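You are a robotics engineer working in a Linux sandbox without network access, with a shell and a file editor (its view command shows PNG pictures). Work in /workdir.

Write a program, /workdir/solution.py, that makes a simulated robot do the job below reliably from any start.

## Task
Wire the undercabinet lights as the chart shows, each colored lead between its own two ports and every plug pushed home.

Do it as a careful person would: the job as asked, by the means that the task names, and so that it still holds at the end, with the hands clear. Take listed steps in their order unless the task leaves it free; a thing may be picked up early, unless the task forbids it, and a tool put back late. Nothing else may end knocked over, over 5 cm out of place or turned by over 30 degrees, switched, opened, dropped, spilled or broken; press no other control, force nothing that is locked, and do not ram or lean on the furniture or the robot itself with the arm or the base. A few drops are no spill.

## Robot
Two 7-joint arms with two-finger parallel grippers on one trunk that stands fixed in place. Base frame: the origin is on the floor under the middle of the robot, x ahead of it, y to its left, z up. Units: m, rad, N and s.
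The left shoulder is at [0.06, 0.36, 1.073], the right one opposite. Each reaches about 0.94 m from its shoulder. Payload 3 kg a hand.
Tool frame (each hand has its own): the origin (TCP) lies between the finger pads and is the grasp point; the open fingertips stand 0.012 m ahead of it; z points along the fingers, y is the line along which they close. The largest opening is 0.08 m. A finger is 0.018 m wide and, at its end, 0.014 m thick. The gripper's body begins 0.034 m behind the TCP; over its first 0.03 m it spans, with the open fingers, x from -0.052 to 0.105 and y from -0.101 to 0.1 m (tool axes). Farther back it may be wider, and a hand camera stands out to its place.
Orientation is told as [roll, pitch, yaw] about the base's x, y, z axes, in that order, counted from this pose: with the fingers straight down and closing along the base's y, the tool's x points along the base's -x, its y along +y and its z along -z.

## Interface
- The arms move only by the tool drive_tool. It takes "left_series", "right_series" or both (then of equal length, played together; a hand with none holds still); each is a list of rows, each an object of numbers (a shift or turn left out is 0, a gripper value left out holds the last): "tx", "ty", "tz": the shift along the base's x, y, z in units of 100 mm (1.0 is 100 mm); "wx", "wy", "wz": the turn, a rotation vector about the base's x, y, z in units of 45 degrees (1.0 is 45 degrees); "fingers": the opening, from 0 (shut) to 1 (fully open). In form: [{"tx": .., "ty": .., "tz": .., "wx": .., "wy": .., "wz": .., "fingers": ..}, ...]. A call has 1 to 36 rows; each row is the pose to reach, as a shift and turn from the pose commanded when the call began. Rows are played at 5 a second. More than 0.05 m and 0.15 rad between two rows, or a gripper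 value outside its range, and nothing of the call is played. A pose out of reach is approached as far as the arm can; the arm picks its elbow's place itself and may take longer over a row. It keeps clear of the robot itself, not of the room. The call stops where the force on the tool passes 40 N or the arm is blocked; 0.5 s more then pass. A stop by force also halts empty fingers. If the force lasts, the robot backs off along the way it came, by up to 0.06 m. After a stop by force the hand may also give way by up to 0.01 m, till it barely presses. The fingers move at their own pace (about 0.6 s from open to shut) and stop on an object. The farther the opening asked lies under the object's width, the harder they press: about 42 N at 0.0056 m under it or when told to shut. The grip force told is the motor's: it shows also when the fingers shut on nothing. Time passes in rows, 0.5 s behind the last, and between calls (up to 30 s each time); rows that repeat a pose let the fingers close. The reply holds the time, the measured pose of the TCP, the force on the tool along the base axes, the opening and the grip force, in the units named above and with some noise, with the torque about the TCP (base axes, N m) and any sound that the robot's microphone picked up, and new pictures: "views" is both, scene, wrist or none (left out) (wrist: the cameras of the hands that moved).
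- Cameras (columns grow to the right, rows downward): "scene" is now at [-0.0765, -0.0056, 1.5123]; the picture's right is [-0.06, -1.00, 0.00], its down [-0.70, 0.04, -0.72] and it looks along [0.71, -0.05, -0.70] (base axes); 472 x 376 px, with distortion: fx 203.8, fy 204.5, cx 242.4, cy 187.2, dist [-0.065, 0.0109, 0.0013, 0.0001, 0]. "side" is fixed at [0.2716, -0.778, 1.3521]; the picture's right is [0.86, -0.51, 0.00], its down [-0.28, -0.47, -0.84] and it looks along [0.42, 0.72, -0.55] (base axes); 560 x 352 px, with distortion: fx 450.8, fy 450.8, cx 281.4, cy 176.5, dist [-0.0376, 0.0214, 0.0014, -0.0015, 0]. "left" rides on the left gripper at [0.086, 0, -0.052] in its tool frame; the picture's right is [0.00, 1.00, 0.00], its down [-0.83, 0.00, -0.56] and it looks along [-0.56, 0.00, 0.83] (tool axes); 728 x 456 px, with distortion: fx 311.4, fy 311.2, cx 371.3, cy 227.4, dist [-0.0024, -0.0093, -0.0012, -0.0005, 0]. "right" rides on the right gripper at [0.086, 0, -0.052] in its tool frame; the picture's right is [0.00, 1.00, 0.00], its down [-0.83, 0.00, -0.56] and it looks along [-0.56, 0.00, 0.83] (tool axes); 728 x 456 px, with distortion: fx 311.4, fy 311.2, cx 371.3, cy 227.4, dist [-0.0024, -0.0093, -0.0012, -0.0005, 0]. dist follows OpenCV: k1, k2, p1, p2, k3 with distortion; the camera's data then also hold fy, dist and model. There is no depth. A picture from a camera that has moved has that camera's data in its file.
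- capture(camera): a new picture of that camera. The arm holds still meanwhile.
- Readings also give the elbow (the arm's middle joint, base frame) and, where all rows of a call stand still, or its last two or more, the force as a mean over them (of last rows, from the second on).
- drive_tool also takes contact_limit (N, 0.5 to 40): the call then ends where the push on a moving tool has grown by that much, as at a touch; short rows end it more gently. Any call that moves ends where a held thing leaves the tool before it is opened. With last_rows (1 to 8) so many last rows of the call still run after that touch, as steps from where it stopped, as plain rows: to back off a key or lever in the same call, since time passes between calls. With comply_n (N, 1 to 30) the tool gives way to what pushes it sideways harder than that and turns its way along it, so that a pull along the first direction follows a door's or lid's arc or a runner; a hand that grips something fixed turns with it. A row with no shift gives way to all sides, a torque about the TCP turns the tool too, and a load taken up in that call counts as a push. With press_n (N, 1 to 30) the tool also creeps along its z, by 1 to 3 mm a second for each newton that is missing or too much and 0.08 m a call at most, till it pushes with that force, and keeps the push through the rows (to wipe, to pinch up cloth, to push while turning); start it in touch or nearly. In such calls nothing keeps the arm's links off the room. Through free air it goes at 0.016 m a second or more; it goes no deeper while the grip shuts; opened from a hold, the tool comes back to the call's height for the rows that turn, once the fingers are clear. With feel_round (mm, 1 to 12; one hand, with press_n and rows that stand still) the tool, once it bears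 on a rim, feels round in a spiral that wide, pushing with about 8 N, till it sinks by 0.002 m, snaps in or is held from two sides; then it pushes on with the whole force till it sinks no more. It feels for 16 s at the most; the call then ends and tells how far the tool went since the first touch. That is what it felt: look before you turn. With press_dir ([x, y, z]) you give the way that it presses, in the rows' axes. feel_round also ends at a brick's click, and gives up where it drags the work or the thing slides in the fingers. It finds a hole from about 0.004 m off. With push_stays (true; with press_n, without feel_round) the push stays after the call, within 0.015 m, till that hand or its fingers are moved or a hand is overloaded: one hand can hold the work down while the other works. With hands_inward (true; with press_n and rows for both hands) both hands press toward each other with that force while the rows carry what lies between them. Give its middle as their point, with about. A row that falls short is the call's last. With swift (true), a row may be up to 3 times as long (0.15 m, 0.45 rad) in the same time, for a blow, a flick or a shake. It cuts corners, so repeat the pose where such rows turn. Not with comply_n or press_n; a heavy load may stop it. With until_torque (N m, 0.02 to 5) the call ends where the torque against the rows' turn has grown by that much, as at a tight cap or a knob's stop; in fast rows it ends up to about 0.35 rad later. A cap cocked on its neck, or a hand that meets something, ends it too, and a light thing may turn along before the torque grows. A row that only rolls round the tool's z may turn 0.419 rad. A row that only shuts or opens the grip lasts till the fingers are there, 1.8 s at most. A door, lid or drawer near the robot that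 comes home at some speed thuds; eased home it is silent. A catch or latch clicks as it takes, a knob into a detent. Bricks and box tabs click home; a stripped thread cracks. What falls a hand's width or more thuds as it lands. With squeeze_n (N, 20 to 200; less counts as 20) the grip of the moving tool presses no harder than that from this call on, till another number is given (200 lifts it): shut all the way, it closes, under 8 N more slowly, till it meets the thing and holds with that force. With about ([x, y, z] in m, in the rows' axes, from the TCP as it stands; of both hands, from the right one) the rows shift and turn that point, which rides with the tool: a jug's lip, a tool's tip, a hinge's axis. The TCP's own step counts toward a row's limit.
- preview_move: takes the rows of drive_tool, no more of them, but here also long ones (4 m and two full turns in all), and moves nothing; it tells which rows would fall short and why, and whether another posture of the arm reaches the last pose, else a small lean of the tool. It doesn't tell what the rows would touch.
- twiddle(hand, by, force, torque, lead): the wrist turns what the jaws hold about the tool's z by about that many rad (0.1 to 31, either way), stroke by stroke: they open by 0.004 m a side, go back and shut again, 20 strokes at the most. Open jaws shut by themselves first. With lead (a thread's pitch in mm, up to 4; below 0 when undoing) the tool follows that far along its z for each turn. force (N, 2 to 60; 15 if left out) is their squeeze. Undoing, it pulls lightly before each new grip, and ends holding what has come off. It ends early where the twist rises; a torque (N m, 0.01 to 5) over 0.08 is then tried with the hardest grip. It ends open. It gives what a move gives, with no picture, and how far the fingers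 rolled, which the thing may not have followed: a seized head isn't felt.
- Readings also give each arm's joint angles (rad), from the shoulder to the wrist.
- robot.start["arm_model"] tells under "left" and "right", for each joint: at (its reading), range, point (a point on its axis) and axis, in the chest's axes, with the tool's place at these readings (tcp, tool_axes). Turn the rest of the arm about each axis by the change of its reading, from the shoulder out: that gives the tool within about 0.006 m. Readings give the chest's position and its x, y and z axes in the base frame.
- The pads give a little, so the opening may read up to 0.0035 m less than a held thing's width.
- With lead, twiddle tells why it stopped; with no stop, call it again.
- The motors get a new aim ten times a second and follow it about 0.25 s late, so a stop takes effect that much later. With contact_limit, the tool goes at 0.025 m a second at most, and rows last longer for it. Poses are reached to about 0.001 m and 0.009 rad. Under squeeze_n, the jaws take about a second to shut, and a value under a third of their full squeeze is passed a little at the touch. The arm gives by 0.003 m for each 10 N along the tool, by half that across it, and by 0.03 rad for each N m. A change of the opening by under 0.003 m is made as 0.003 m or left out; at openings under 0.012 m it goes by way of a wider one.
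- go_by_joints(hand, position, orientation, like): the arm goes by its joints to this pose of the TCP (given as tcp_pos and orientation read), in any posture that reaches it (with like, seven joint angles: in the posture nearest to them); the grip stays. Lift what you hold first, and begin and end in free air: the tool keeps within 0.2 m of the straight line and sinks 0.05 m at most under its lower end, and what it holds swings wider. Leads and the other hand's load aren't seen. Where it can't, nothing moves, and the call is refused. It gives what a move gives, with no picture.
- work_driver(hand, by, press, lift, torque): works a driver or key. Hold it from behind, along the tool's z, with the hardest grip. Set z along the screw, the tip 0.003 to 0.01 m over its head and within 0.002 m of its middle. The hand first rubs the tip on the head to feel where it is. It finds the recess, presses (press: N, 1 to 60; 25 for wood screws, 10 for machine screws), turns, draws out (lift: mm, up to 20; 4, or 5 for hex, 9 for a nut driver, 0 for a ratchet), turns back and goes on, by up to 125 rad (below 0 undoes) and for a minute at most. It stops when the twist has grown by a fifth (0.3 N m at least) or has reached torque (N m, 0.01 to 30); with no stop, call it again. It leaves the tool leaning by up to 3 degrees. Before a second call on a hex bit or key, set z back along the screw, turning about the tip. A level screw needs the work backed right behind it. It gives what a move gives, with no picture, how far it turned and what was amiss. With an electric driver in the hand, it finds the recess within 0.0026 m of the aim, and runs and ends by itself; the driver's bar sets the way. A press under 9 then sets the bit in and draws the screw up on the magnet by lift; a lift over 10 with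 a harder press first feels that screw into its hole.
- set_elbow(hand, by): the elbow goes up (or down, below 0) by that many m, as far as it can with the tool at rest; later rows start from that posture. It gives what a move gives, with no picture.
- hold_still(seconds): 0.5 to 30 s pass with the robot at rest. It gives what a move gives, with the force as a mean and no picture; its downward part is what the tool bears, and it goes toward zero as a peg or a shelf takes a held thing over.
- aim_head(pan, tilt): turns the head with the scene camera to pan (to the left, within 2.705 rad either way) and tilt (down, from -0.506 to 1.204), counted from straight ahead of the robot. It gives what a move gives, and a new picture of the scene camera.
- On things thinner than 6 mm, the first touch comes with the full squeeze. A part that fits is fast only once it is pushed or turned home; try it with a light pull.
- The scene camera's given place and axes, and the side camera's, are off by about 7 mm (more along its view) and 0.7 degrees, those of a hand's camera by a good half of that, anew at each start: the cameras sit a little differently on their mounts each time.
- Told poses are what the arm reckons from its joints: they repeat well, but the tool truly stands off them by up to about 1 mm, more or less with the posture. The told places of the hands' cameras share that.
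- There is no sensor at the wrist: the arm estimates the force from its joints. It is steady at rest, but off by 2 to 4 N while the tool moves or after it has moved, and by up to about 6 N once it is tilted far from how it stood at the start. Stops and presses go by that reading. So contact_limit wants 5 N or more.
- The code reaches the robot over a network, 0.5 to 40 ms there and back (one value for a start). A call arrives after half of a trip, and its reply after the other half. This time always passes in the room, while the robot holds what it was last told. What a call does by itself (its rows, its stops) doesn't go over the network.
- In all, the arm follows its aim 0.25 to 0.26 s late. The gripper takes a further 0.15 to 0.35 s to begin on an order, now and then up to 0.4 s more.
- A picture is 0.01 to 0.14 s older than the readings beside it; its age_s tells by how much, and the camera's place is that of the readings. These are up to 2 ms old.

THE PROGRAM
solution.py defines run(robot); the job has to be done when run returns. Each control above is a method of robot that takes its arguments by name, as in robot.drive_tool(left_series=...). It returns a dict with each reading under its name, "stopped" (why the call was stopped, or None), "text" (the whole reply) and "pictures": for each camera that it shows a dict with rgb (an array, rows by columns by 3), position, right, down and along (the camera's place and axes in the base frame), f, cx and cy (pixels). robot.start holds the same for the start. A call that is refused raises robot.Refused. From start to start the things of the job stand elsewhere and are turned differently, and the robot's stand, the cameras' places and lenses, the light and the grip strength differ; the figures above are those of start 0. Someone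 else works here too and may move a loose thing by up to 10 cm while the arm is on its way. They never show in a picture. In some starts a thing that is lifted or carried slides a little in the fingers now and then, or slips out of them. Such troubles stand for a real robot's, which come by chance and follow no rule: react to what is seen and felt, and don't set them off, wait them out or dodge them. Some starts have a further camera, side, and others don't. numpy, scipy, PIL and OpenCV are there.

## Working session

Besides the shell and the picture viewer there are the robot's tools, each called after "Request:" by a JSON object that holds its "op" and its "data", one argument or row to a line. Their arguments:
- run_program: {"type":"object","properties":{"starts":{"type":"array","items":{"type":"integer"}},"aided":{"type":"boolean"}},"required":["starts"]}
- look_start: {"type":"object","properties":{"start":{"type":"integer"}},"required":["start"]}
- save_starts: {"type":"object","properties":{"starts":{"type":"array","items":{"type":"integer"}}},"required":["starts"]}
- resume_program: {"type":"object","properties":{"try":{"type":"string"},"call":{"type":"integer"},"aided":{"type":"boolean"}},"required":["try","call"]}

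Start 0 reads:
time_s: 0.0
left_tcp_pos: [0.6342, 0.182, 1.1038]
left_orientation: [0.0, 0.0, 0.002]
left_wrist_force: [0.0, 0.0, 0.0]
left_wrist_torque: [0.0, 0.0, 0.0]
left_gripper_width: 0.0799
left_finger_force: 0.0
left_joint angles: [0.208, 0.14, 0.098, 1.806, -0.014, 1.197, 0.312]
left_elbow: [0.1811, 0.3258, 1.3741]
right_tcp_pos: [0.4792, -0.271, 1.1064]
right_orientation: [0.0, 0.0, 0.0]
right_wrist_force: [0.0, 0.0, 0.0]
right_wrist_torque: [0.0, 0.0, 0.0]
right_gripper_width: 0.0799
right_finger_force: 0.1
right_joint angles: [0.094, -0.391, 0.103, 2.384, 0.044, 1.145, 0.173]
right_elbow: [0.015, -0.3558, 1.3961]
chest position: [0.0, -0.0002, 1.0731]
chest axes: [[1.0, 0.0, 0.0], [0.0, 1.0, 0.0], [0.0, 0.0, 1.0]]
head pan, tilt: [-0.063, 0.773]
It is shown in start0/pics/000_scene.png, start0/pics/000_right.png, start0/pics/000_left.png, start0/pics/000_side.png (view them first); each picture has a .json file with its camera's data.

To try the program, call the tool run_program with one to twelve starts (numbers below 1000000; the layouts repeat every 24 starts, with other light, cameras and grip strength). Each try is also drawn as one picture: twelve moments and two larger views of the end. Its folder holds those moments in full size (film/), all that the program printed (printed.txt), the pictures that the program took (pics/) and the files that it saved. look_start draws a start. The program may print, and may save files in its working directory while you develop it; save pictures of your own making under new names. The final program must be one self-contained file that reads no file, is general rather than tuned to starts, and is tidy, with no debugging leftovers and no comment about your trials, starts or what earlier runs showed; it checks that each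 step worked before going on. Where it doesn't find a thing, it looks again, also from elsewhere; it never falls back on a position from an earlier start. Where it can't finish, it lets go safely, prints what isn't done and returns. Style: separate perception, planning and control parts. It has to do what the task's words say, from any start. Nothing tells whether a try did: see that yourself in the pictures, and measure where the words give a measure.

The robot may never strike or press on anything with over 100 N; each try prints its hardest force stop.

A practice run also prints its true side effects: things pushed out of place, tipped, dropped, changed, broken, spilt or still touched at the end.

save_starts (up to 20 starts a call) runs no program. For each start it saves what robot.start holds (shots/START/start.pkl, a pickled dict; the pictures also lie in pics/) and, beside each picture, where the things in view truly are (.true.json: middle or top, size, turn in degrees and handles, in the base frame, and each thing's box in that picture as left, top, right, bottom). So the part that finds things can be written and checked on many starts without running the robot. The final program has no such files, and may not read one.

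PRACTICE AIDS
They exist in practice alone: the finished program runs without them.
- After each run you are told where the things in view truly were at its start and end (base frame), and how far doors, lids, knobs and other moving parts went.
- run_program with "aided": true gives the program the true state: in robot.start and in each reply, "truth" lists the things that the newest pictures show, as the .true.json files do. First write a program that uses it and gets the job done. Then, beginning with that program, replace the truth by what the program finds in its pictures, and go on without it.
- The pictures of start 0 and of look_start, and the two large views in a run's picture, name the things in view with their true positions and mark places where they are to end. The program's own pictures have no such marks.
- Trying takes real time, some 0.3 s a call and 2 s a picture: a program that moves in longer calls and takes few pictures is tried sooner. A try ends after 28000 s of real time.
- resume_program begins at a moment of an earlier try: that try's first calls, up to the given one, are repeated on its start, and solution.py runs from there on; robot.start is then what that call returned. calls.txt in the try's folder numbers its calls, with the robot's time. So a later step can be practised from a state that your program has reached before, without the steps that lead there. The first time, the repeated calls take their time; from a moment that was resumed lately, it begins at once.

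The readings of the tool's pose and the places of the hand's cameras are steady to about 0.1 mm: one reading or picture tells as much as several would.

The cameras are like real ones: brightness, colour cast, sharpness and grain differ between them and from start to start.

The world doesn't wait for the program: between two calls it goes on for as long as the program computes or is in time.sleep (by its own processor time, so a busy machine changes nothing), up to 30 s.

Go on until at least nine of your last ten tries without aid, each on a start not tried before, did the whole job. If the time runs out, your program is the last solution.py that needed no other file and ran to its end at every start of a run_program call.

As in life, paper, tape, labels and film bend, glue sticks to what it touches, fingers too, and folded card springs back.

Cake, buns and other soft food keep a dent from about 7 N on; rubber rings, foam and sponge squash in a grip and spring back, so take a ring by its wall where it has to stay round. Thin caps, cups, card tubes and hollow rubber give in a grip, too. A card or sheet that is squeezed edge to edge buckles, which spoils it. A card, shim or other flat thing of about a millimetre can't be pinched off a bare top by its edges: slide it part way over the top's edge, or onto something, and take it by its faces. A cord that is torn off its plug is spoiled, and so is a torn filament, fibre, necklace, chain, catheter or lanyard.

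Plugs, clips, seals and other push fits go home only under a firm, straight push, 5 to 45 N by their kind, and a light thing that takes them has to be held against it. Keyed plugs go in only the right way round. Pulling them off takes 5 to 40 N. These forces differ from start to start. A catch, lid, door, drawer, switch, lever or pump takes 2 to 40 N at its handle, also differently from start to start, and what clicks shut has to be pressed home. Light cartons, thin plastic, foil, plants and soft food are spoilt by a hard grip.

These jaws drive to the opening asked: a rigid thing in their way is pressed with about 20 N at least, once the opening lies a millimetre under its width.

```bash
cd /workdir; ls -laR . | head -60; for f in start0/pics/*.json; do echo $f; cat $f; echo; done; nproc; free -g; python3 -V
```

```text
.:
total 16
drwxr-xr-x  4 agent agent 4096 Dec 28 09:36 .
drwxr-xr-x 22 root  root  4096 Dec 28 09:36 ..
drwxr-xr-x  2 agent agent 4096 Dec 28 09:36 pics
drwxr-xr-x  3 agent agent 4096 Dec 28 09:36 start0

./pics:
total 8
drwxr-xr-x 2 agent agent 4096 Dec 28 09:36 .
drwxr-xr-x 4 agent agent 4096 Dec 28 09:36 ..

./start0:
total 12
drwxr-xr-x 3 agent agent 4096 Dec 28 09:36 .
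drwxr-xr-x 4 agent agent 4096 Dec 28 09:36 ..
drwxr-xr-x 2 agent agent 4096 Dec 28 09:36 pics

./start0/pics:
total 1432
drwxr-xr-x 2 agent agent   4096 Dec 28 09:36 .
drwxr-xr-x 3 agent agent   4096 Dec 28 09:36 ..
-rw-r--r-- 1 agent agent    273 Jan  1  1970 000_left.json
-rw-r--r-- 1 agent agent 433705 Jan  1  1970 000_left.png
-rw-r--r-- 1 agent agent    276 Jan  1  1970 000_right.json
-rw-r--r-- 1 agent agent 422532 Jan  1  1970 000_right.png
-rw-r--r-- 1 agent agent    277 Jan  1  1970 000_scene.json
-rw-r--r-- 1 agent agent 269632 Jan  1  1970 000_scene.png
-rw-r--r-- 1 agent agent    277 Jan  1  1970 000_side.json
-rw-r--r-- 1 agent agent 307870 Jan  1  1970 000_side.png
start0/pics/000_left.json
{"position": [0.5485, 0.1821, 1.1563], "right": [-0.0015, 1.0, 0.001], "down": [0.8278, 0.0006, 0.561], "along": [0.561, 0.0017, -0.8278], "f": 311.4, "cx": 371.3, "cy": 227.4, "fy": 311.2, "dist": [-0.0024, -0.0093, -0.0012, -0.0005, 0], "model": "radial", "age_s": 0.078}
start0/pics/000_right.json
{"position": [0.3927, -0.2712, 1.1581], "right": [0.0007, 1.0, 0.001], "down": [0.8274, -0.0011, 0.5616], "along": [0.5616, 0.0005, -0.8274], "f": 311.4, "cx": 371.3, "cy": 227.4, "fy": 311.2, "dist": [-0.0024, -0.0093, -0.0012, -0.0005, 0], "model": "radial", "age_s": 0.079}
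start0/pics/000_scene.json
{"position": [-0.0765, -0.0056, 1.5123], "right": [-0.0632, -0.998, 0.0], "down": [-0.6971, 0.0442, -0.7156], "along": [0.7141, -0.0453, -0.6985], "f": 203.8, "cx": 242.4, "cy": 187.2, "fy": 204.5, "dist": [-0.065, 0.0109, 0.0013, 0.0001, 0], "model": "radial", "age_s": 0.086}
start0/pics/000_side.json
{"position": [0.2716, -0.778, 1.3521], "right": [0.8616, -0.5076, 0.0], "down": [-0.2783, -0.4725, -0.8362], "along": [0.4244, 0.7205, -0.5484], "f": 450.8, "cx": 281.4, "cy": 176.5, "fy": 450.8, "dist": [-0.0376, 0.0214, 0.0014, -0.0015, 0], "model": "radial", "age_s": 0.077}
2
               total        used        free      shared  buff/cache   available
Mem:               3           0           3           0           0           3
Swap:              0           0           0
Python 3.13.15
```

View /workdir/start0/pics/000_scene.png

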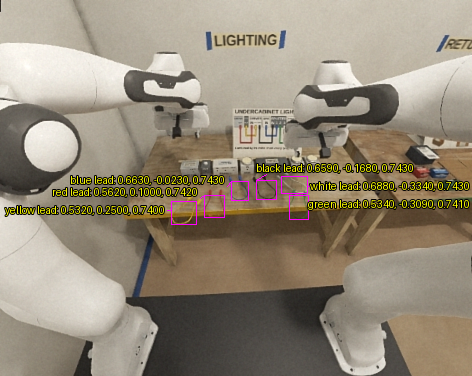

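View /workdir/start0/pics/000_right.png

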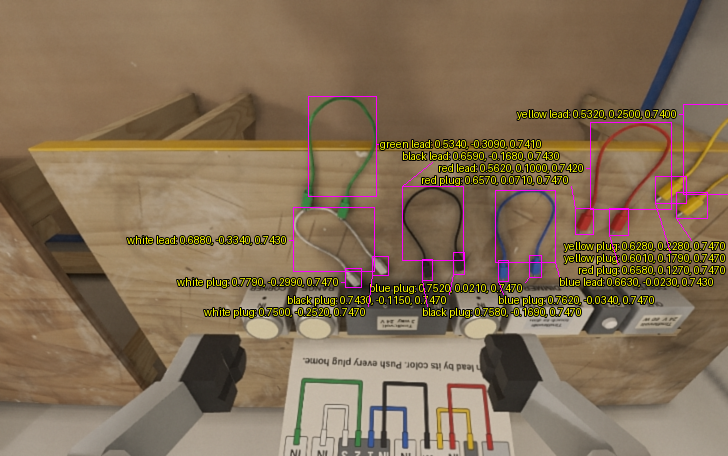

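View /workdir/start0/pics/000_left.png

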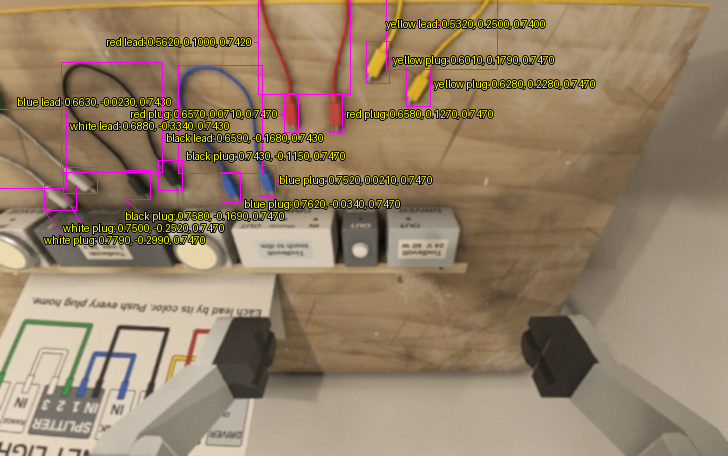

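View /workdir/start0/pics/000_side.png

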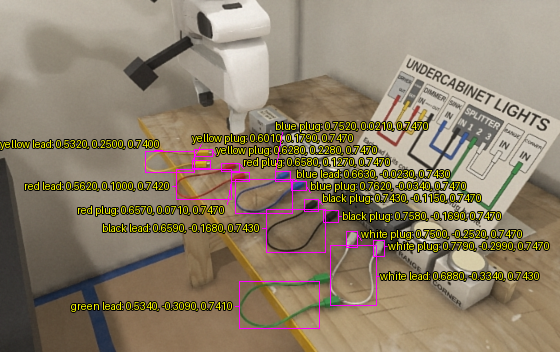

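Request:
{"op": "save_starts", "data": {
  "starts": [0,1,2,3,4,5,6,7,8,9,10,11,12,13,14,15,16,17,18,19]
}}

```text
shots/0: start.pkl, pics/000_scene.true.json, pics/000_right.true.json, pics/000_left.true.json, pics/000_side.true.json
shots/1: start.pkl, pics/000_scene.true.json, pics/000_right.true.json, pics/000_left.true.json, pics/000_side.true.json
shots/2: start.pkl, pics/000_scene.true.json, pics/000_right.true.json, pics/000_left.true.json, pics/000_side.true.json
shots/3: start.pkl, pics/000_scene.true.json, pics/000_right.true.json, pics/000_left.true.json, pics/000_side.true.json
shots/4: start.pkl, pics/000_scene.true.json, pics/000_right.true.json, pics/000_left.true.json, pics/000_side.true.json
shots/5: start.pkl, pics/000_scene.true.json, pics/000_right.true.json, pics/000_left.true.json, pics/000_side.true.json
shots/6: start.pkl, pics/000_scene.true.json, pics/000_right.true.json, pics/000_left.true.json, pics/000_side.true.json
shots/7: start.pkl, pics/000_scene.true.json, pics/000_right.true.json, pics/000_left.true.json, pics/000_side.true.json
shots/8: start.pkl, pics/000_scene.true.json, pics/000_right.true.json, pics/000_left.true.json, pics/000_side.true.json
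shots/9: start.pkl, pics/000_scene.true.json, pics/000_right.true.json, pics/000_left.true.json, pics/000_side.true.json
shots/10: start.pkl, pics/000_scene.true.json, pics/000_right.true.json, pics/000_left.true.json, pics/000_side.true.json
shots/11: start.pkl, pics/000_scene.true.json, pics/000_right.true.json, pics/000_left.true.json, pics/000_side.true.json
shots/12: start.pkl, pics/000_scene.true.json, pics/000_right.true.json, pics/000_left.true.json, pics/000_side.true.json
shots/13: start.pkl, pics/000_scene.true.json, pics/000_right.true.json, pics/000_left.true.json, pics/000_side.true.json
shots/14: start.pkl, pics/000_scene.true.json, pics/000_right.true.json, pics/000_left.true.json, pics/000_side.true.json
shots/15: start.pkl, pics/000_scene.true.json, pics/000_right.true.json, pics/000_left.true.json, pics/000_side.true.json
shots/16: start.pkl, pics/000_scene.true.json, pics/000_right.true.json, pics/000_left.true.json, pics/000_side.true.json
shots/17: start.pkl, pics/000_scene.true.json, pics/000_right.true.json, pics/000_left.true.json, pics/000_side.true.json
shots/18: start.pkl, pics/000_scene.true.json, pics/000_right.true.json, pics/000_left.true.json, pics/000_side.true.json
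shots/19: start.pkl, pics/000_scene.true.json, pics/000_right.true.json, pics/000_left.true.json, pics/000_side.true.json
```

```bash
cd /workdir; ls -R shots | head -40; python3 -c "import cv2,scipy,numpy,PIL;print(cv2.__version__,scipy.__version__,numpy.__version__,PIL.__version__)"; pip list 2>/dev/null; fc-list | head -20; which gcc g++ cc
```

```text
shots:
0
1
10
11
12
13
14
15
16
17
18
19
2
3
4
5
6
7
8
9

shots/0:
pics
start.pkl

shots/0/pics:
000_left.json
000_left.png
000_left.true.json
000_right.json
000_right.png
000_right.true.json
000_scene.json
000_scene.png
000_scene.true.json
000_side.json
000_side.png
000_side.true.json

4.12.0 1.16.1 2.3.5 12.3.0bash: fc-list: command not found
which: no gcc in (/usr/local/sbin:/usr/local/bin:/usr/sbin:/usr/bin:/sbin:/bin)
which: no g++ in (/usr/local/sbin:/usr/local/bin:/usr/sbin:/usr/bin:/sbin:/bin)
which: no cc in (/usr/local/sbin:/usr/local/bin:/usr/sbin:/usr/bin:/sbin:/bin)
```

```bash
cd /workdir; cat shots/0/pics/000_right.true.json | python3 -m json.tool | head -150; python3 -c "
import pickle
d=pickle.load(open('shots/0/start.pkl','rb'))
for k,v in d.items():
    if k=='pictures':
        for c,p in v.items(): print(c,{a:(b if a!='rgb' else b.shape) for a,b in p.items()})
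    else: print(k,':',v)
"; ls /usr/local/lib/python3.13/site-packages
```

```text
{
    "time_s": 0.0,
    "things": [
        {
            "name": "yellow lead",
            "centre": [
                0.532,
                0.25,
                0.74
            ],
            "corners": [
                [
                    0.582,
                    0.189,
                    0.747
                ],
                [
                    0.609,
                    0.238,
                    0.747
                ],
                [
                    0.516,
                    0.302,
                    0.74
                ],
                [
                    0.481,
                    0.241,
                    0.735
                ]
            ],
            "top_z": 0.747,
            "box": [
                683,
                104,
                751,
                194
            ]
        },
        {
            "name": "yellow plug",
            "centre": [
                0.628,
                0.228,
                0.747
            ],
            "size": [
                0.014,
                0.014,
                0.048
            ],
            "yaw": -119.0,
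            "tilt": 90,
            "foot_top_z": [
                0.74,
                0.754
            ],
            "box": [
                676,
                192,
                707,
                218
            ]
        },
        {
            "name": "yellow plug",
            "centre": [
                0.601,
                0.179,
                0.747
            ],
            "size": [
                0.014,
                0.014,
                0.048
            ],
            "yaw": -119.0,
            "tilt": 90,
            "foot_top_z": [
                0.74,
                0.754
            ],
            "box": [
                655,
                176,
                686,
                203
            ]
        },
        {
            "name": "red lead",
            "centre": [
                0.562,
                0.1,
                0.742
            ],
            "corners": [
                [
                    0.518,
                    0.065,
                    0.741
                ],
                [
                    0.635,
                    0.071,
                    0.747
                ],
                [
                    0.636,
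                    0.127,
                    0.747
                ],
                [
                    0.524,
                    0.139,
                    0.742
                ]
            ],
            "top_z": 0.747,
            "box": [
                590,
                122,
                671,
                209
            ]
        },
        {
            "name": "red plug",
            "centre": [
                0.658,
                0.127,
                0.747
            ],
            "size": [
                0.014,
                0.014,
                0.048
            ],
            "yaw": -91.0,
            "tilt": 90,
            "foot_top_z": [
                0.74,
                0.754
            ],
            "box": [
                609,
                208,
                628,
                235
stopped : None
text : time_s: 0.0
left_tcp_pos: [0.6342, 0.182, 1.1038]
left_orientation: [0.0, 0.0, 0.002]
left_wrist_force: [0.0, 0.0, 0.0]
left_wrist_torque: [0.0, 0.0, 0.0]
left_gripper_width: 0.0799
left_finger_force: 0.0
left_joint angles: [0.208, 0.14, 0.098, 1.806, -0.014, 1.197, 0.312]
left_elbow: [0.1811, 0.3258, 1.3741]
right_tcp_pos: [0.4792, -0.271, 1.1064]
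right_orientation: [0.0, 0.0, 0.0]
right_wrist_force: [0.0, 0.0, 0.0]
right_wrist_torque: [0.0, 0.0, 0.0]
right_gripper_width: 0.0799
right_finger_force: 0.1
right_joint angles: [0.094, -0.391, 0.103, 2.384, 0.044, 1.145, 0.173]
right_elbow: [0.015, -0.3558, 1.3961]
chest position: [0.0, -0.0002, 1.0731]
chest axes: [[1.0, 0.0, 0.0], [0.0, 1.0, 0.0], [0.0, 0.0, 1.0]]
head pan, tilt: [-0.063, 0.773]
time_s : 0.0
left_tcp_pos : [0.6342, 0.182, 1.1038]
left_orientation : [0.0, 0.0, 0.002]
left_wrist_force : [0.0, 0.0, 0.0]
left_wrist_torque : [0.0, 0.0, 0.0]
left_gripper_width : 0.0799
left_finger_force : 0.0
left_joint angles : [0.208, 0.14, 0.098, 1.806, -0.014, 1.197, 0.312]
left_elbow : [0.1811, 0.3258, 1.3741]
right_tcp_pos : [0.4792, -0.271, 1.1064]
right_orientation : [0.0, 0.0, 0.0]
right_wrist_force : [0.0, 0.0, 0.0]
right_wrist_torque : [0.0, 0.0, 0.0]
right_gripper_width : 0.0799
right_finger_force : 0.1
right_joint angles : [0.094, -0.391, 0.103, 2.384, 0.044, 1.145, 0.173]
right_elbow : [0.015, -0.3558, 1.3961]
chest position : [0.0, -0.0002, 1.0731]
chest axes : [[1.0, 0.0, 0.0], [0.0, 1.0, 0.0], [0.0, 0.0, 1.0]]
head pan, tilt : [-0.063, 0.773]
scene {'position': array([-0.0765, -0.0056,  1.5123]), 'right': array([-0.0632, -0.998 ,  0.    ]), 'down': array([-0.6971,  0.0442, -0.7156]), 'along': array([ 0.7141, -0.0453, -0.6985]), 'f': 203.8, 'cx': 242.4, 'cy': 187.2, 'fy': 204.5, 'dist': array([-0.065 ,  0.0109,  0.0013,  0.0001,  0.    ]), 'model': 'radial', 'age_s': 0.086, 'rgb': (376, 472, 3)}
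right {'position': array([ 0.3927, -0.2712,  1.1581]), 'right': array([7.e-04, 1.e+00, 1.e-03]), 'down': array([ 0.8274, -0.0011,  0.5616]), 'along': array([ 5.616e-01,  5.000e-04, -8.274e-01]), 'f': 311.4, 'cx': 371.3, 'cy': 227.4, 'fy': 311.2, 'dist': array([-0.0024, -0.0093, -0.0012, -0.0005,  0.    ]), 'model': 'radial', 'age_s': 0.079, 'rgb': (456, 728, 3)}
left {'position': array([0.5485, 0.1821, 1.1563]), 'right': array([-0.0015,  1.    ,  0.001 ]), 'down': array([8.278e-01, 6.000e-04, 5.610e-01]), 'along': array([ 0.561 ,  0.0017, -0.8278]), 'f': 311.4, 'cx': 371.3, 'cy': 227.4, 'fy': 311.2, 'dist': array([-0.0024, -0.0093, -0.0012, -0.0005,  0.    ]), 'model': 'radial', 'age_s': 0.078, 'rgb': (456, 728, 3)}
side {'position': array([ 0.2716, -0.778 ,  1.3521]), 'right': array([ 0.8616, -0.5076,  0.    ]), 'down': array([-0.2783, -0.4725, -0.8362]), 'along': array([ 0.4244,  0.7205, -0.5484]), 'f': 450.8, 'cx': 281.4, 'cy': 176.5, 'fy': 450.8, 'dist': array([-0.0376,  0.0214,  0.0014, -0.0015,  0.    ]), 'model': 'radial', 'age_s': 0.077, 'rgb': (352, 560, 3)}
```

Request:
{"op": "save_starts", "data": {
  "starts": [20,21,22,23]
}}

```text
shots/20: start.pkl, pics/000_scene.true.json, pics/000_right.true.json, pics/000_left.true.json, pics/000_side.true.json
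shots/21: start.pkl, pics/000_scene.true.json, pics/000_right.true.json, pics/000_left.true.json, pics/000_side.true.json
shots/22: start.pkl, pics/000_scene.true.json, pics/000_right.true.json, pics/000_left.true.json, pics/000_side.true.json
shots/23: start.pkl, pics/000_scene.true.json, pics/000_right.true.json, pics/000_left.true.json, pics/000_side.true.json
```

```bash
cd /workdir; python3 -c "
import json,glob
for s in range(24):
    names={}
    for f in glob.glob(f'shots/{s}/pics/*.true.json'):
        d=json.load(open(f))
        for t in d['things']:
            names[(t['name'],tuple(t['centre']))]=t
    print(s,[f.split('_')[-1] for f in glob.glob(f'shots/{s}/pics/*.png')],sorted(set(n[0] for n in names if 'plug' not in n[0])), [k for k in d if k!='things'])
    print('   ',[(n[0].split()[0],n[1],t['yaw'],t['size'][2]) for n,t in sorted(names.items()) if 'plug' in n[0]])
"
mkdir -p v; python3 -c "
from PIL import Image
import os
for cam,sz,n in [('right',(728,456),2),('left',(728,456),2),('scene',(472,376),4)]:
  for g in range(4):
    ims=[Image.open(f'shots/{s}/pics/000_{cam}.png') for s in range(g*6,g*6+6)]
    print(cam,[i.size for i in ims])
    W=max(i.size[0] for i in ims);H=max(i.size[1] for i in ims)
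    M=Image.new('RGB',(W*2,H*3))
    for k,i in enumerate(ims): M.paste(i,((k%2)*W,(k//2)*H))
    M.save(f'v/{cam}_{g}.png')
"
```

```text
0 ['scene.png', 'left.png', 'right.png', 'side.png'] ['black lead', 'blue lead', 'green lead', 'red lead', 'white lead', 'yellow lead'] ['time_s']
    [('black', (0.743, -0.115, 0.747), -74.0, 0.048), ('black', (0.758, -0.169, 0.747), -74.0, 0.048), ('blue', (0.752, 0.021, 0.747), -80.0, 0.048), ('blue', (0.762, -0.034, 0.747), -80.0, 0.048), ('red', (0.657, 0.071, 0.747), -91.0, 0.048), ('red', (0.658, 0.127, 0.747), -91.0, 0.048), ('white', (0.75, -0.252, 0.747), -58.0, 0.048), ('white', (0.779, -0.299, 0.747), -58.0, 0.048), ('yellow', (0.601, 0.179, 0.747), -119.0, 0.048), ('yellow', (0.628, 0.228, 0.747), -119.0, 0.048)]
1 ['scene.png', 'left.png', 'right.png', 'side.png'] ['black lead', 'blue lead', 'green lead', 'red lead', 'white lead', 'yellow lead'] ['time_s']
    [('black', (0.734, -0.104, 0.747), -100.0, 0.048), ('black', (0.736, -0.155, 0.747), -96.0, 0.048), ('blue', (0.745, -0.052, 0.747), -82.0, 0.048), ('blue', (0.757, 0.002, 0.747), -87.0, 0.048), ('red', (0.725, 0.128, 0.747), -88.0, 0.048), ('red', (0.727, 0.072, 0.747), -88.0, 0.048), ('white', (0.704, -0.228, 0.747), -89.0, 0.048), ('white', (0.705, -0.284, 0.747), -90.0, 0.048), ('yellow', (0.711, 0.172, 0.747), -121.0, 0.048), ('yellow', (0.74, 0.22, 0.747), -121.0, 0.048)]
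2 ['scene.png', 'left.png', 'right.png', 'side.png'] ['black lead', 'blue lead', 'green lead', 'red lead', 'white lead', 'yellow lead'] ['time_s']
    [('black', (0.707, 0.03, 0.747), -73.0, 0.048), ('black', (0.723, -0.024, 0.747), -73.0, 0.048), ('blue', (0.645, 0.075, 0.747), -91.0, 0.048), ('blue', (0.646, 0.131, 0.747), -91.0, 0.048), ('red', (0.721, 0.241, 0.747), -126.0, 0.048), ('red', (0.753, 0.286, 0.747), -126.0, 0.048), ('white', (0.679, -0.091, 0.747), -89.0, 0.048), ('white', (0.681, -0.147, 0.747), -89.0, 0.048), ('yellow', (0.695, 0.339, 0.747), -98.0, 0.048), ('yellow', (0.703, 0.395, 0.747), -98.0, 0.048)]
3 ['scene.png', 'left.png', 'right.png', 'side.png'] ['black lead', 'blue lead', 'green lead', 'red lead', 'white lead', 'yellow lead'] ['time_s']
    [('black', (0.753, -0.155, 0.747), -90.0, 0.048), ('black', (0.755, -0.211, 0.747), -88.0, 0.048), ('blue', (0.673, -0.062, 0.747), -70.0, 0.048), ('blue', (0.682, -0.13, 0.747), -82.0, 0.048), ('red', (0.715, 0.009, 0.747), -123.0, 0.048), ('red', (0.747, 0.055, 0.747), -123.0, 0.048), ('white', (0.747, -0.26, 0.747), -75.0, 0.048), ('white', (0.761, -0.314, 0.747), -75.0, 0.048), ('yellow', (0.716, 0.222, 0.747), -69.0, 0.048), ('yellow', (0.736, 0.17, 0.747), -69.0, 0.048)]
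4 ['scene.png', 'left.png', 'right.png', 'side.png'] ['black lead', 'blue lead', 'green lead', 'red lead', 'white lead', 'yellow lead'] ['time_s']
    [('black', (0.749, -0.056, 0.747), -96.0, 0.048), ('black', (0.756, 0.0, 0.747), -96.0, 0.048), ('blue', (0.651, 0.031, 0.747), -87.0, 0.048), ('blue', (0.654, -0.025, 0.747), -87.0, 0.048), ('red', (0.716, 0.166, 0.747), -60.0, 0.048), ('red', (0.745, 0.117, 0.747), -60.0, 0.048), ('white', (0.715, -0.3, 0.749), -107.0, 0.048), ('white', (0.736, -0.245, 0.747), -106.0, 0.048), ('yellow', (0.692, 0.22, 0.747), -97.0, 0.048), ('yellow', (0.699, 0.276, 0.747), -97.0, 0.048)]
5 ['scene.png', 'left.png', 'right.png', 'side.png'] ['black lead', 'blue lead', 'green lead', 'red lead', 'white lead', 'yellow lead'] ['time_s']
    [('black', (0.724, 0.002, 0.747), -82.0, 0.048), ('black', (0.732, -0.054, 0.747), -82.0, 0.048), ('blue', (0.707, 0.097, 0.747), -120.0, 0.048), ('blue', (0.736, 0.145, 0.747), -120.0, 0.048), ('red', (0.692, 0.296, 0.747), -85.0, 0.048), ('red', (0.697, 0.241, 0.747), -88.0, 0.048), ('white', (0.71, -0.147, 0.747), -73.0, 0.048), ('white', (0.725, -0.201, 0.748), -69.0, 0.048), ('yellow', (0.626, 0.353, 0.747), -113.0, 0.048), ('yellow', (0.648, 0.405, 0.747), -113.0, 0.048)]
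6 ['scene.png', 'left.png', 'right.png', 'side.png'] ['black lead', 'blue lead', 'green lead', 'red lead', 'white lead', 'yellow lead'] ['time_s']
    [('black', (0.743, -0.146, 0.747), -58.0, 0.048), ('black', (0.772, -0.193, 0.747), -58.0, 0.048), ('blue', (0.736, -0.103, 0.747), -89.0, 0.048), ('blue', (0.736, -0.047, 0.747), -89.0, 0.048), ('red', (0.672, 0.079, 0.747), -87.0, 0.048), ('red', (0.675, 0.023, 0.747), -87.0, 0.048), ('white', (0.707, -0.246, 0.747), -89.0, 0.048), ('white', (0.709, -0.302, 0.747), -89.0, 0.048), ('yellow', (0.653, 0.167, 0.747), -119.0, 0.048), ('yellow', (0.681, 0.216, 0.747), -119.0, 0.048)]
7 ['scene.png', 'left.png', 'right.png', 'side.png'] ['black lead', 'blue lead', 'green lead', 'red lead', 'white lead', 'yellow lead'] ['time_s']
    [('black', (0.756, -0.191, 0.747), -78.0, 0.048), ('black', (0.767, -0.246, 0.747), -78.0, 0.048), ('blue', (0.677, -0.09, 0.747), -68.0, 0.048), ('blue', (0.698, -0.142, 0.747), -68.0, 0.048), ('red', (0.688, 0.024, 0.747), -92.0, 0.048), ('red', (0.691, 0.08, 0.747), -92.0, 0.048), ('white', (0.658, -0.339, 0.747), -127.0, 0.048), ('white', (0.692, -0.295, 0.747), -125.0, 0.048), ('yellow', (0.708, 0.168, 0.747), -119.0, 0.048), ('yellow', (0.735, 0.217, 0.747), -119.0, 0.048)]
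8 ['scene.png', 'left.png', 'right.png', 'side.png'] ['black lead', 'blue lead', 'green lead', 'red lead', 'white lead', 'yellow lead'] ['time_s']
    [('black', (0.679, -0.102, 0.747), -73.0, 0.048), ('black', (0.694, -0.156, 0.748), -75.0, 0.048), ('blue', (0.65, -0.029, 0.747), -93.0, 0.048), ('blue', (0.65, 0.031, 0.747), -97.0, 0.048), ('red', (0.664, 0.142, 0.747), -59.0, 0.048), ('red', (0.693, 0.094, 0.747), -58.0, 0.048), ('white', (0.706, -0.272, 0.747), -112.0, 0.048), ('white', (0.728, -0.222, 0.747), -109.0, 0.048), ('yellow', (0.677, 0.223, 0.747), -105.0, 0.048), ('yellow', (0.692, 0.277, 0.747), -105.0, 0.048)]
9 ['scene.png', 'left.png', 'right.png', 'side.png'] ['black lead', 'blue lead', 'green lead', 'red lead', 'white lead', 'yellow lead'] ['time_s']
    [('black', (0.72, -0.175, 0.747), -82.0, 0.048), ('black', (0.728, -0.231, 0.747), -80.0, 0.048), ('blue', (0.723, -0.05, 0.747), -112.0, 0.048), ('blue', (0.744, 0.001, 0.747), -112.0, 0.048), ('red', (0.645, -0.028, 0.748), -95.0, 0.048), ('red', (0.648, 0.029, 0.747), -94.0, 0.048), ('white', (0.718, -0.267, 0.747), -95.0, 0.048), ('white', (0.723, -0.323, 0.747), -93.0, 0.048), ('yellow', (0.753, 0.242, 0.747), -94.0, 0.048), ('yellow', (0.757, 0.298, 0.747), -94.0, 0.048)]
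10 ['scene.png', 'left.png', 'right.png', 'side.png'] ['black lead', 'blue lead', 'green lead', 'red lead', 'white lead', 'yellow lead'] ['time_s']
    [('black', (0.696, -0.056, 0.747), -115.0, 0.048), ('black', (0.721, -0.008, 0.747), -114.0, 0.048), ('blue', (0.694, 0.151, 0.748), -59.0, 0.048), ('blue', (0.715, 0.099, 0.747), -61.0, 0.048), ('red', (0.746, 0.233, 0.747), -62.0, 0.048), ('red', (0.772, 0.184, 0.747), -62.0, 0.048), ('white', (0.704, -0.17, 0.747), -102.0, 0.048), ('white', (0.71, -0.115, 0.747), -97.0, 0.048), ('yellow', (0.699, 0.367, 0.747), -128.0, 0.048), ('yellow', (0.733, 0.411, 0.747), -128.0, 0.048)]
11 ['scene.png', 'left.png', 'right.png', 'side.png'] ['black lead', 'blue lead', 'green lead', 'red lead', 'white lead', 'yellow lead'] ['time_s']
    [('black', (0.689, -0.208, 0.747), -103.0, 0.048), ('black', (0.701, -0.154, 0.747), -103.0, 0.048), ('blue', (0.743, -0.022, 0.747), -75.0, 0.048), ('blue', (0.758, -0.076, 0.747), -75.0, 0.048), ('red', (0.672, 0.057, 0.747), -107.0, 0.048), ('red', (0.689, 0.11, 0.747), -107.0, 0.048), ('white', (0.742, -0.303, 0.747), -98.0, 0.048), ('white', (0.75, -0.248, 0.747), -98.0, 0.048), ('yellow', (0.729, 0.174, 0.747), -107.0, 0.048), ('yellow', (0.745, 0.227, 0.747), -107.0, 0.048)]
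12 ['scene.png', 'left.png', 'right.png', 'side.png'] ['black lead', 'blue lead', 'green lead', 'red lead', 'white lead', 'yellow lead'] ['time_s']
    [('black', (0.725, -0.21, 0.747), -72.0, 0.048), ('black', (0.742, -0.267, 0.747), -76.0, 0.048), ('blue', (0.704, -0.101, 0.747), -130.0, 0.048), ('blue', (0.747, -0.065, 0.747), -131.0, 0.048), ('red', (0.727, 0.071, 0.747), -71.0, 0.048), ('red', (0.758, 0.02, 0.747), -67.0, 0.048), ('white', (0.694, -0.391, 0.748), -90.0, 0.048), ('white', (0.738, -0.36, 0.747), -98.0, 0.048), ('yellow', (0.662, 0.17, 0.747), -59.0, 0.048), ('yellow', (0.69, 0.122, 0.747), -59.0, 0.048)]
13 ['scene.png', 'left.png', 'right.png', 'side.png'] ['black lead', 'blue lead', 'green lead', 'red lead', 'white lead', 'yellow lead'] ['time_s']
    [('black', (0.734, -0.087, 0.747), -83.0, 0.048), ('black', (0.742, -0.142, 0.747), -83.0, 0.048), ('blue', (0.648, -0.019, 0.747), -80.0, 0.048), ('blue', (0.657, -0.075, 0.747), -80.0, 0.048), ('red', (0.693, 0.093, 0.747), 3.0, 0.048), ('red', (0.721, 0.115, 0.748), 49.0, 0.048), ('white', (0.735, -0.239, 0.747), -64.0, 0.048), ('white', (0.759, -0.29, 0.747), -64.0, 0.048), ('yellow', (0.69, 0.279, 0.747), -61.0, 0.048), ('yellow', (0.695, 0.22, 0.747), -63.0, 0.048)]
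14 ['scene.png', 'left.png', 'right.png', 'side.png'] ['black lead', 'blue lead', 'green lead', 'red lead', 'white lead', 'yellow lead'] ['time_s']
    [('black', (0.719, 0.055, 0.747), -120.0, 0.048), ('black', (0.747, 0.104, 0.747), -120.0, 0.048), ('blue', (0.715, 0.159, 0.747), -98.0, 0.048), ('blue', (0.723, 0.214, 0.747), -98.0, 0.048), ('red', (0.608, 0.295, 0.747), -70.0, 0.048), ('red', (0.627, 0.242, 0.747), -70.0, 0.048), ('white', (0.683, -0.103, 0.747), -91.0, 0.048), ('white', (0.684, -0.047, 0.747), -91.0, 0.048), ('yellow', (0.687, 0.369, 0.747), -102.0, 0.048), ('yellow', (0.698, 0.424, 0.747), -101.0, 0.048)]
15 ['scene.png', 'left.png', 'right.png', 'side.png'] ['black lead', 'blue lead', 'green lead', 'red lead', 'white lead', 'yellow lead'] ['time_s']
    [('black', (0.686, -0.104, 0.747), -115.0, 0.048), ('black', (0.71, -0.053, 0.747), -115.0, 0.048), ('blue', (0.624, 0.063, 0.747), -69.0, 0.048), ('blue', (0.644, 0.011, 0.747), -69.0, 0.048), ('red', (0.73, 0.194, 0.747), -93.0, 0.048), ('red', (0.733, 0.25, 0.747), -93.0, 0.048), ('white', (0.754, -0.158, 0.747), -87.0, 0.048), ('white', (0.757, -0.213, 0.747), -87.0, 0.048), ('yellow', (0.686, 0.326, 0.747), -104.0, 0.048), ('yellow', (0.7, 0.381, 0.747), -104.0, 0.048)]
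16 ['scene.png', 'left.png', 'right.png', 'side.png'] ['black lead', 'blue lead', 'green lead', 'red lead', 'white lead', 'yellow lead'] ['time_s']
    [('black', (0.742, -0.213, 0.747), -101.0, 0.048), ('black', (0.752, -0.158, 0.747), -101.0, 0.048), ('blue', (0.668, -0.004, 0.747), -86.0, 0.048), ('blue', (0.672, -0.06, 0.747), -86.0, 0.048), ('red', (0.752, 0.163, 0.747), -84.0, 0.048), ('red', (0.758, 0.107, 0.747), -84.0, 0.048), ('white', (0.74, -0.27, 0.747), -64.0, 0.048), ('white', (0.764, -0.321, 0.747), -64.0, 0.048), ('yellow', (0.639, 0.22, 0.747), -123.0, 0.048), ('yellow', (0.67, 0.267, 0.747), -123.0, 0.048)]
17 ['scene.png', 'left.png', 'right.png', 'side.png'] ['black lead', 'blue lead', 'green lead', 'red lead', 'white lead', 'yellow lead'] ['time_s']
    [('black', (0.684, -0.267, 0.747), -108.0, 0.048), ('black', (0.701, -0.214, 0.747), -108.0, 0.048), ('blue', (0.727, -0.134, 0.747), -95.0, 0.048), ('blue', (0.732, -0.078, 0.747), -95.0, 0.048), ('red', (0.687, 0.015, 0.747), -115.0, 0.048), ('red', (0.712, 0.06, 0.748), -116.0, 0.048), ('white', (0.757, -0.375, 0.747), -101.0, 0.048), ('white', (0.768, -0.32, 0.747), -101.0, 0.048), ('yellow', (0.696, 0.159, 0.747), -71.0, 0.048), ('yellow', (0.717, 0.109, 0.747), -69.0, 0.048)]
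18 ['scene.png', 'left.png', 'right.png', 'side.png'] ['black lead', 'blue lead', 'green lead', 'red lead', 'white lead', 'yellow lead'] ['time_s']
    [('black', (0.74, 0.051, 0.747), -61.0, 0.048), ('black', (0.767, 0.002, 0.747), -61.0, 0.048), ('blue', (0.694, 0.14, 0.747), -114.0, 0.048), ('blue', (0.717, 0.191, 0.747), -114.0, 0.048), ('red', (0.672, 0.268, 0.747), -111.0, 0.048), ('red', (0.693, 0.32, 0.747), -111.0, 0.048), ('white', (0.688, -0.057, 0.747), -87.0, 0.048), ('white', (0.691, -0.113, 0.747), -87.0, 0.048), ('yellow', (0.756, 0.386, 0.747), -108.0, 0.048), ('yellow', (0.773, 0.439, 0.747), -108.0, 0.048)]
19 ['scene.png', 'left.png', 'right.png', 'side.png'] ['black lead', 'blue lead', 'green lead', 'red lead', 'white lead', 'yellow lead'] ['time_s']
    [('black', (0.67, -0.123, 0.747), -63.0, 0.048), ('black', (0.696, -0.172, 0.747), -63.0, 0.048), ('blue', (0.696, 0.024, 0.747), -115.0, 0.048), ('blue', (0.719, 0.074, 0.747), -115.0, 0.048), ('red', (0.754, 0.213, 0.747), -64.0, 0.048), ('red', (0.778, 0.162, 0.747), -64.0, 0.048), ('white', (0.699, -0.246, 0.747), -63.0, 0.048), ('white', (0.725, -0.296, 0.747), -63.0, 0.048), ('yellow', (0.634, 0.159, 0.747), -109.0, 0.048), ('yellow', (0.653, 0.212, 0.747), -109.0, 0.048)]
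20 ['scene.png', 'left.png', 'right.png', 'side.png'] ['black lead', 'blue lead', 'green lead', 'red lead', 'white lead', 'yellow lead'] ['time_s']
    [('black', (0.746, -0.08, 0.747), -64.0, 0.048), ('black', (0.771, -0.13, 0.747), -64.0, 0.048), ('blue', (0.638, 0.016, 0.747), -84.0, 0.048), ('blue', (0.644, -0.039, 0.747), -84.0, 0.048), ('red', (0.623, 0.138, 0.747), -77.0, 0.048), ('red', (0.636, 0.083, 0.747), -77.0, 0.048), ('white', (0.664, -0.257, 0.747), -116.0, 0.048), ('white', (0.688, -0.206, 0.747), -116.0, 0.048), ('yellow', (0.76, 0.299, 0.747), -76.0, 0.048), ('yellow', (0.773, 0.245, 0.747), -76.0, 0.048)]
21 ['scene.png', 'left.png', 'right.png', 'side.png'] ['black lead', 'blue lead', 'green lead', 'red lead', 'white lead', 'yellow lead'] ['time_s']
    [('black', (0.737, -0.011, 0.747), -109.0, 0.048), ('black', (0.756, 0.042, 0.747), -109.0, 0.048), ('blue', (0.679, 0.106, 0.747), -85.0, 0.048), ('blue', (0.684, 0.05, 0.747), -86.0, 0.048), ('red', (0.685, 0.151, 0.747), -105.0, 0.048), ('red', (0.699, 0.205, 0.747), -105.0, 0.048), ('white', (0.705, -0.128, 0.747), -89.0, 0.048), ('white', (0.706, -0.184, 0.747), -89.0, 0.048), ('yellow', (0.681, 0.329, 0.747), -100.0, 0.048), ('yellow', (0.691, 0.384, 0.747), -100.0, 0.048)]
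22 ['scene.png', 'left.png', 'right.png', 'side.png'] ['black lead', 'blue lead', 'green lead', 'red lead', 'white lead', 'yellow lead'] ['time_s']
    [('black', (0.686, -0.154, 0.747), -56.0, 0.048), ('black', (0.726, -0.198, 0.747), -54.0, 0.048), ('blue', (0.638, -0.027, 0.747), -58.0, 0.048), ('blue', (0.668, -0.074, 0.747), -58.0, 0.048), ('red', (0.726, 0.111, 0.747), -71.0, 0.048), ('red', (0.744, 0.058, 0.747), -71.0, 0.048), ('white', (0.685, -0.34, 0.747), -117.0, 0.048), ('white', (0.711, -0.299, 0.747), -116.0, 0.048), ('yellow', (0.751, 0.237, 0.747), -71.0, 0.048), ('yellow', (0.77, 0.184, 0.747), -71.0, 0.048)]
23 ['scene.png', 'left.png', 'right.png', 'side.png'] ['black lead', 'blue lead', 'green lead', 'red lead', 'white lead', 'yellow lead'] ['time_s']
    [('black', (0.735, -0.117, 0.747), -70.0, 0.048), ('black', (0.755, -0.17, 0.747), -70.0, 0.048), ('blue', (0.72, -0.05, 0.747), -110.0, 0.048), ('blue', (0.738, 0.003, 0.747), -110.0, 0.048), ('red', (0.693, 0.162, 0.747), -92.0, 0.048), ('red', (0.694, 0.106, 0.747), -92.0, 0.048), ('white', (0.685, -0.243, 0.747), -95.0, 0.048), ('white', (0.69, -0.187, 0.747), -95.0, 0.048), ('yellow', (0.684, 0.281, 0.747), -75.0, 0.048), ('yellow', (0.698, 0.226, 0.747), -76.0, 0.048)]
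right [(728, 456), (728, 456), (728, 456), (728, 456), (728, 456), (728, 456)]
right [(728, 456), (728, 456), (728, 456), (728, 456), (728, 456), (728, 456)]
right [(728, 456), (728, 456), (728, 456), (728, 456), (728, 456), (728, 456)]
right [(728, 456), (728, 456), (728, 456), (728, 456), (728, 456), (728, 456)]
left [(728, 456), (728, 456), (728, 456), (728, 456), (728, 456), (728, 456)]
left [(728, 456), (728, 456), (728, 456), (728, 456), (728, 456), (728, 456)]
left [(728, 456), (728, 456), (728, 456), (728, 456), (728, 456), (728, 456)]
left [(728, 456), (728, 456), (728, 456), (728, 456), (728, 456), (728, 456)]
scene [(472, 376), (472, 376), (472, 376), (472, 376), (472, 376), (472, 376)]
scene [(472, 376), (472, 376), (472, 376), (472, 376), (472, 376), (472, 376)]
scene [(472, 376), (472, 376), (472, 376), (472, 376), (472, 376), (472, 376)]
scene [(472, 376), (472, 376), (472, 376), (472, 376), (472, 376), (472, 376)]
```

View /workdir/v/right_0.png

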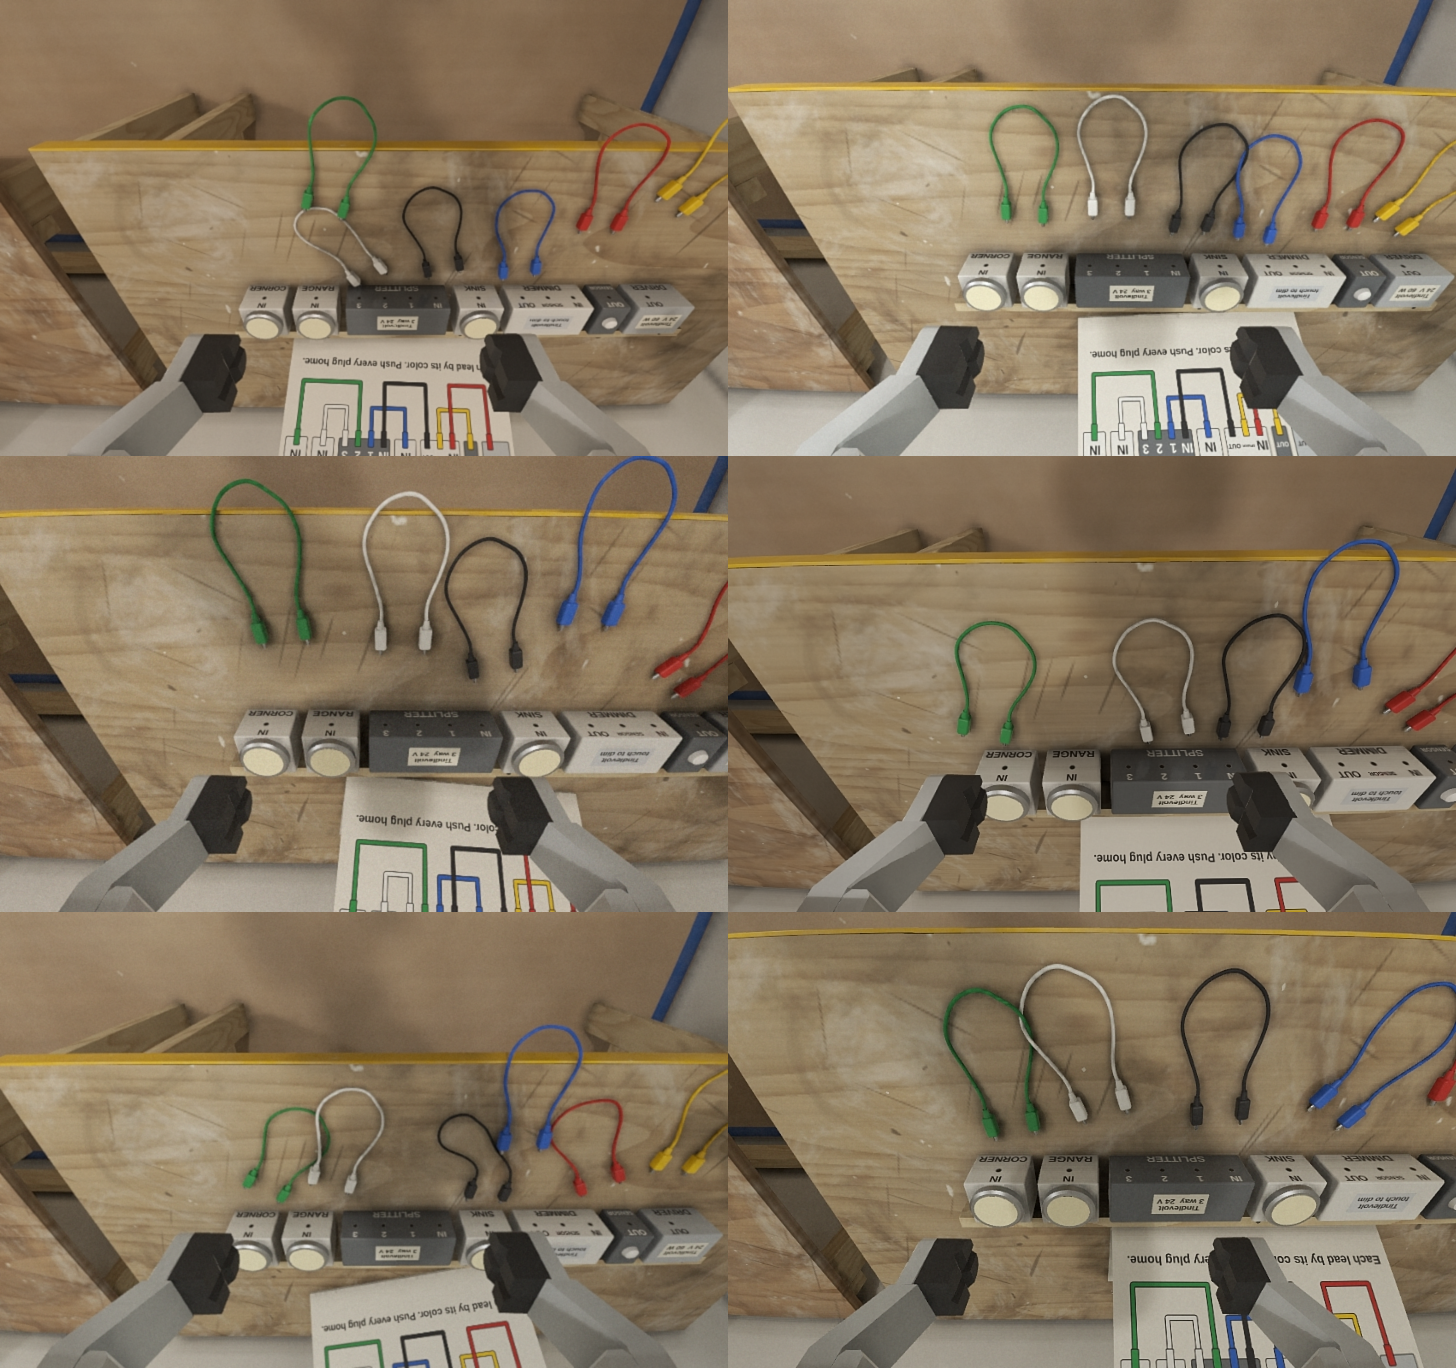

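```bash
cd /workdir; python3 -c "
from PIL import Image
ims=[Image.open(f'shots/{s}/pics/000_side.png').resize((840,528),Image.LANCZOS) for s in range(4)]
M=Image.new('RGB',(840*2,528*2))
for k,i in enumerate(ims): M.paste(i,((k%2)*840,(k//2)*528))
M.save('v/side_0.png')"
```

```text
(no output)
```

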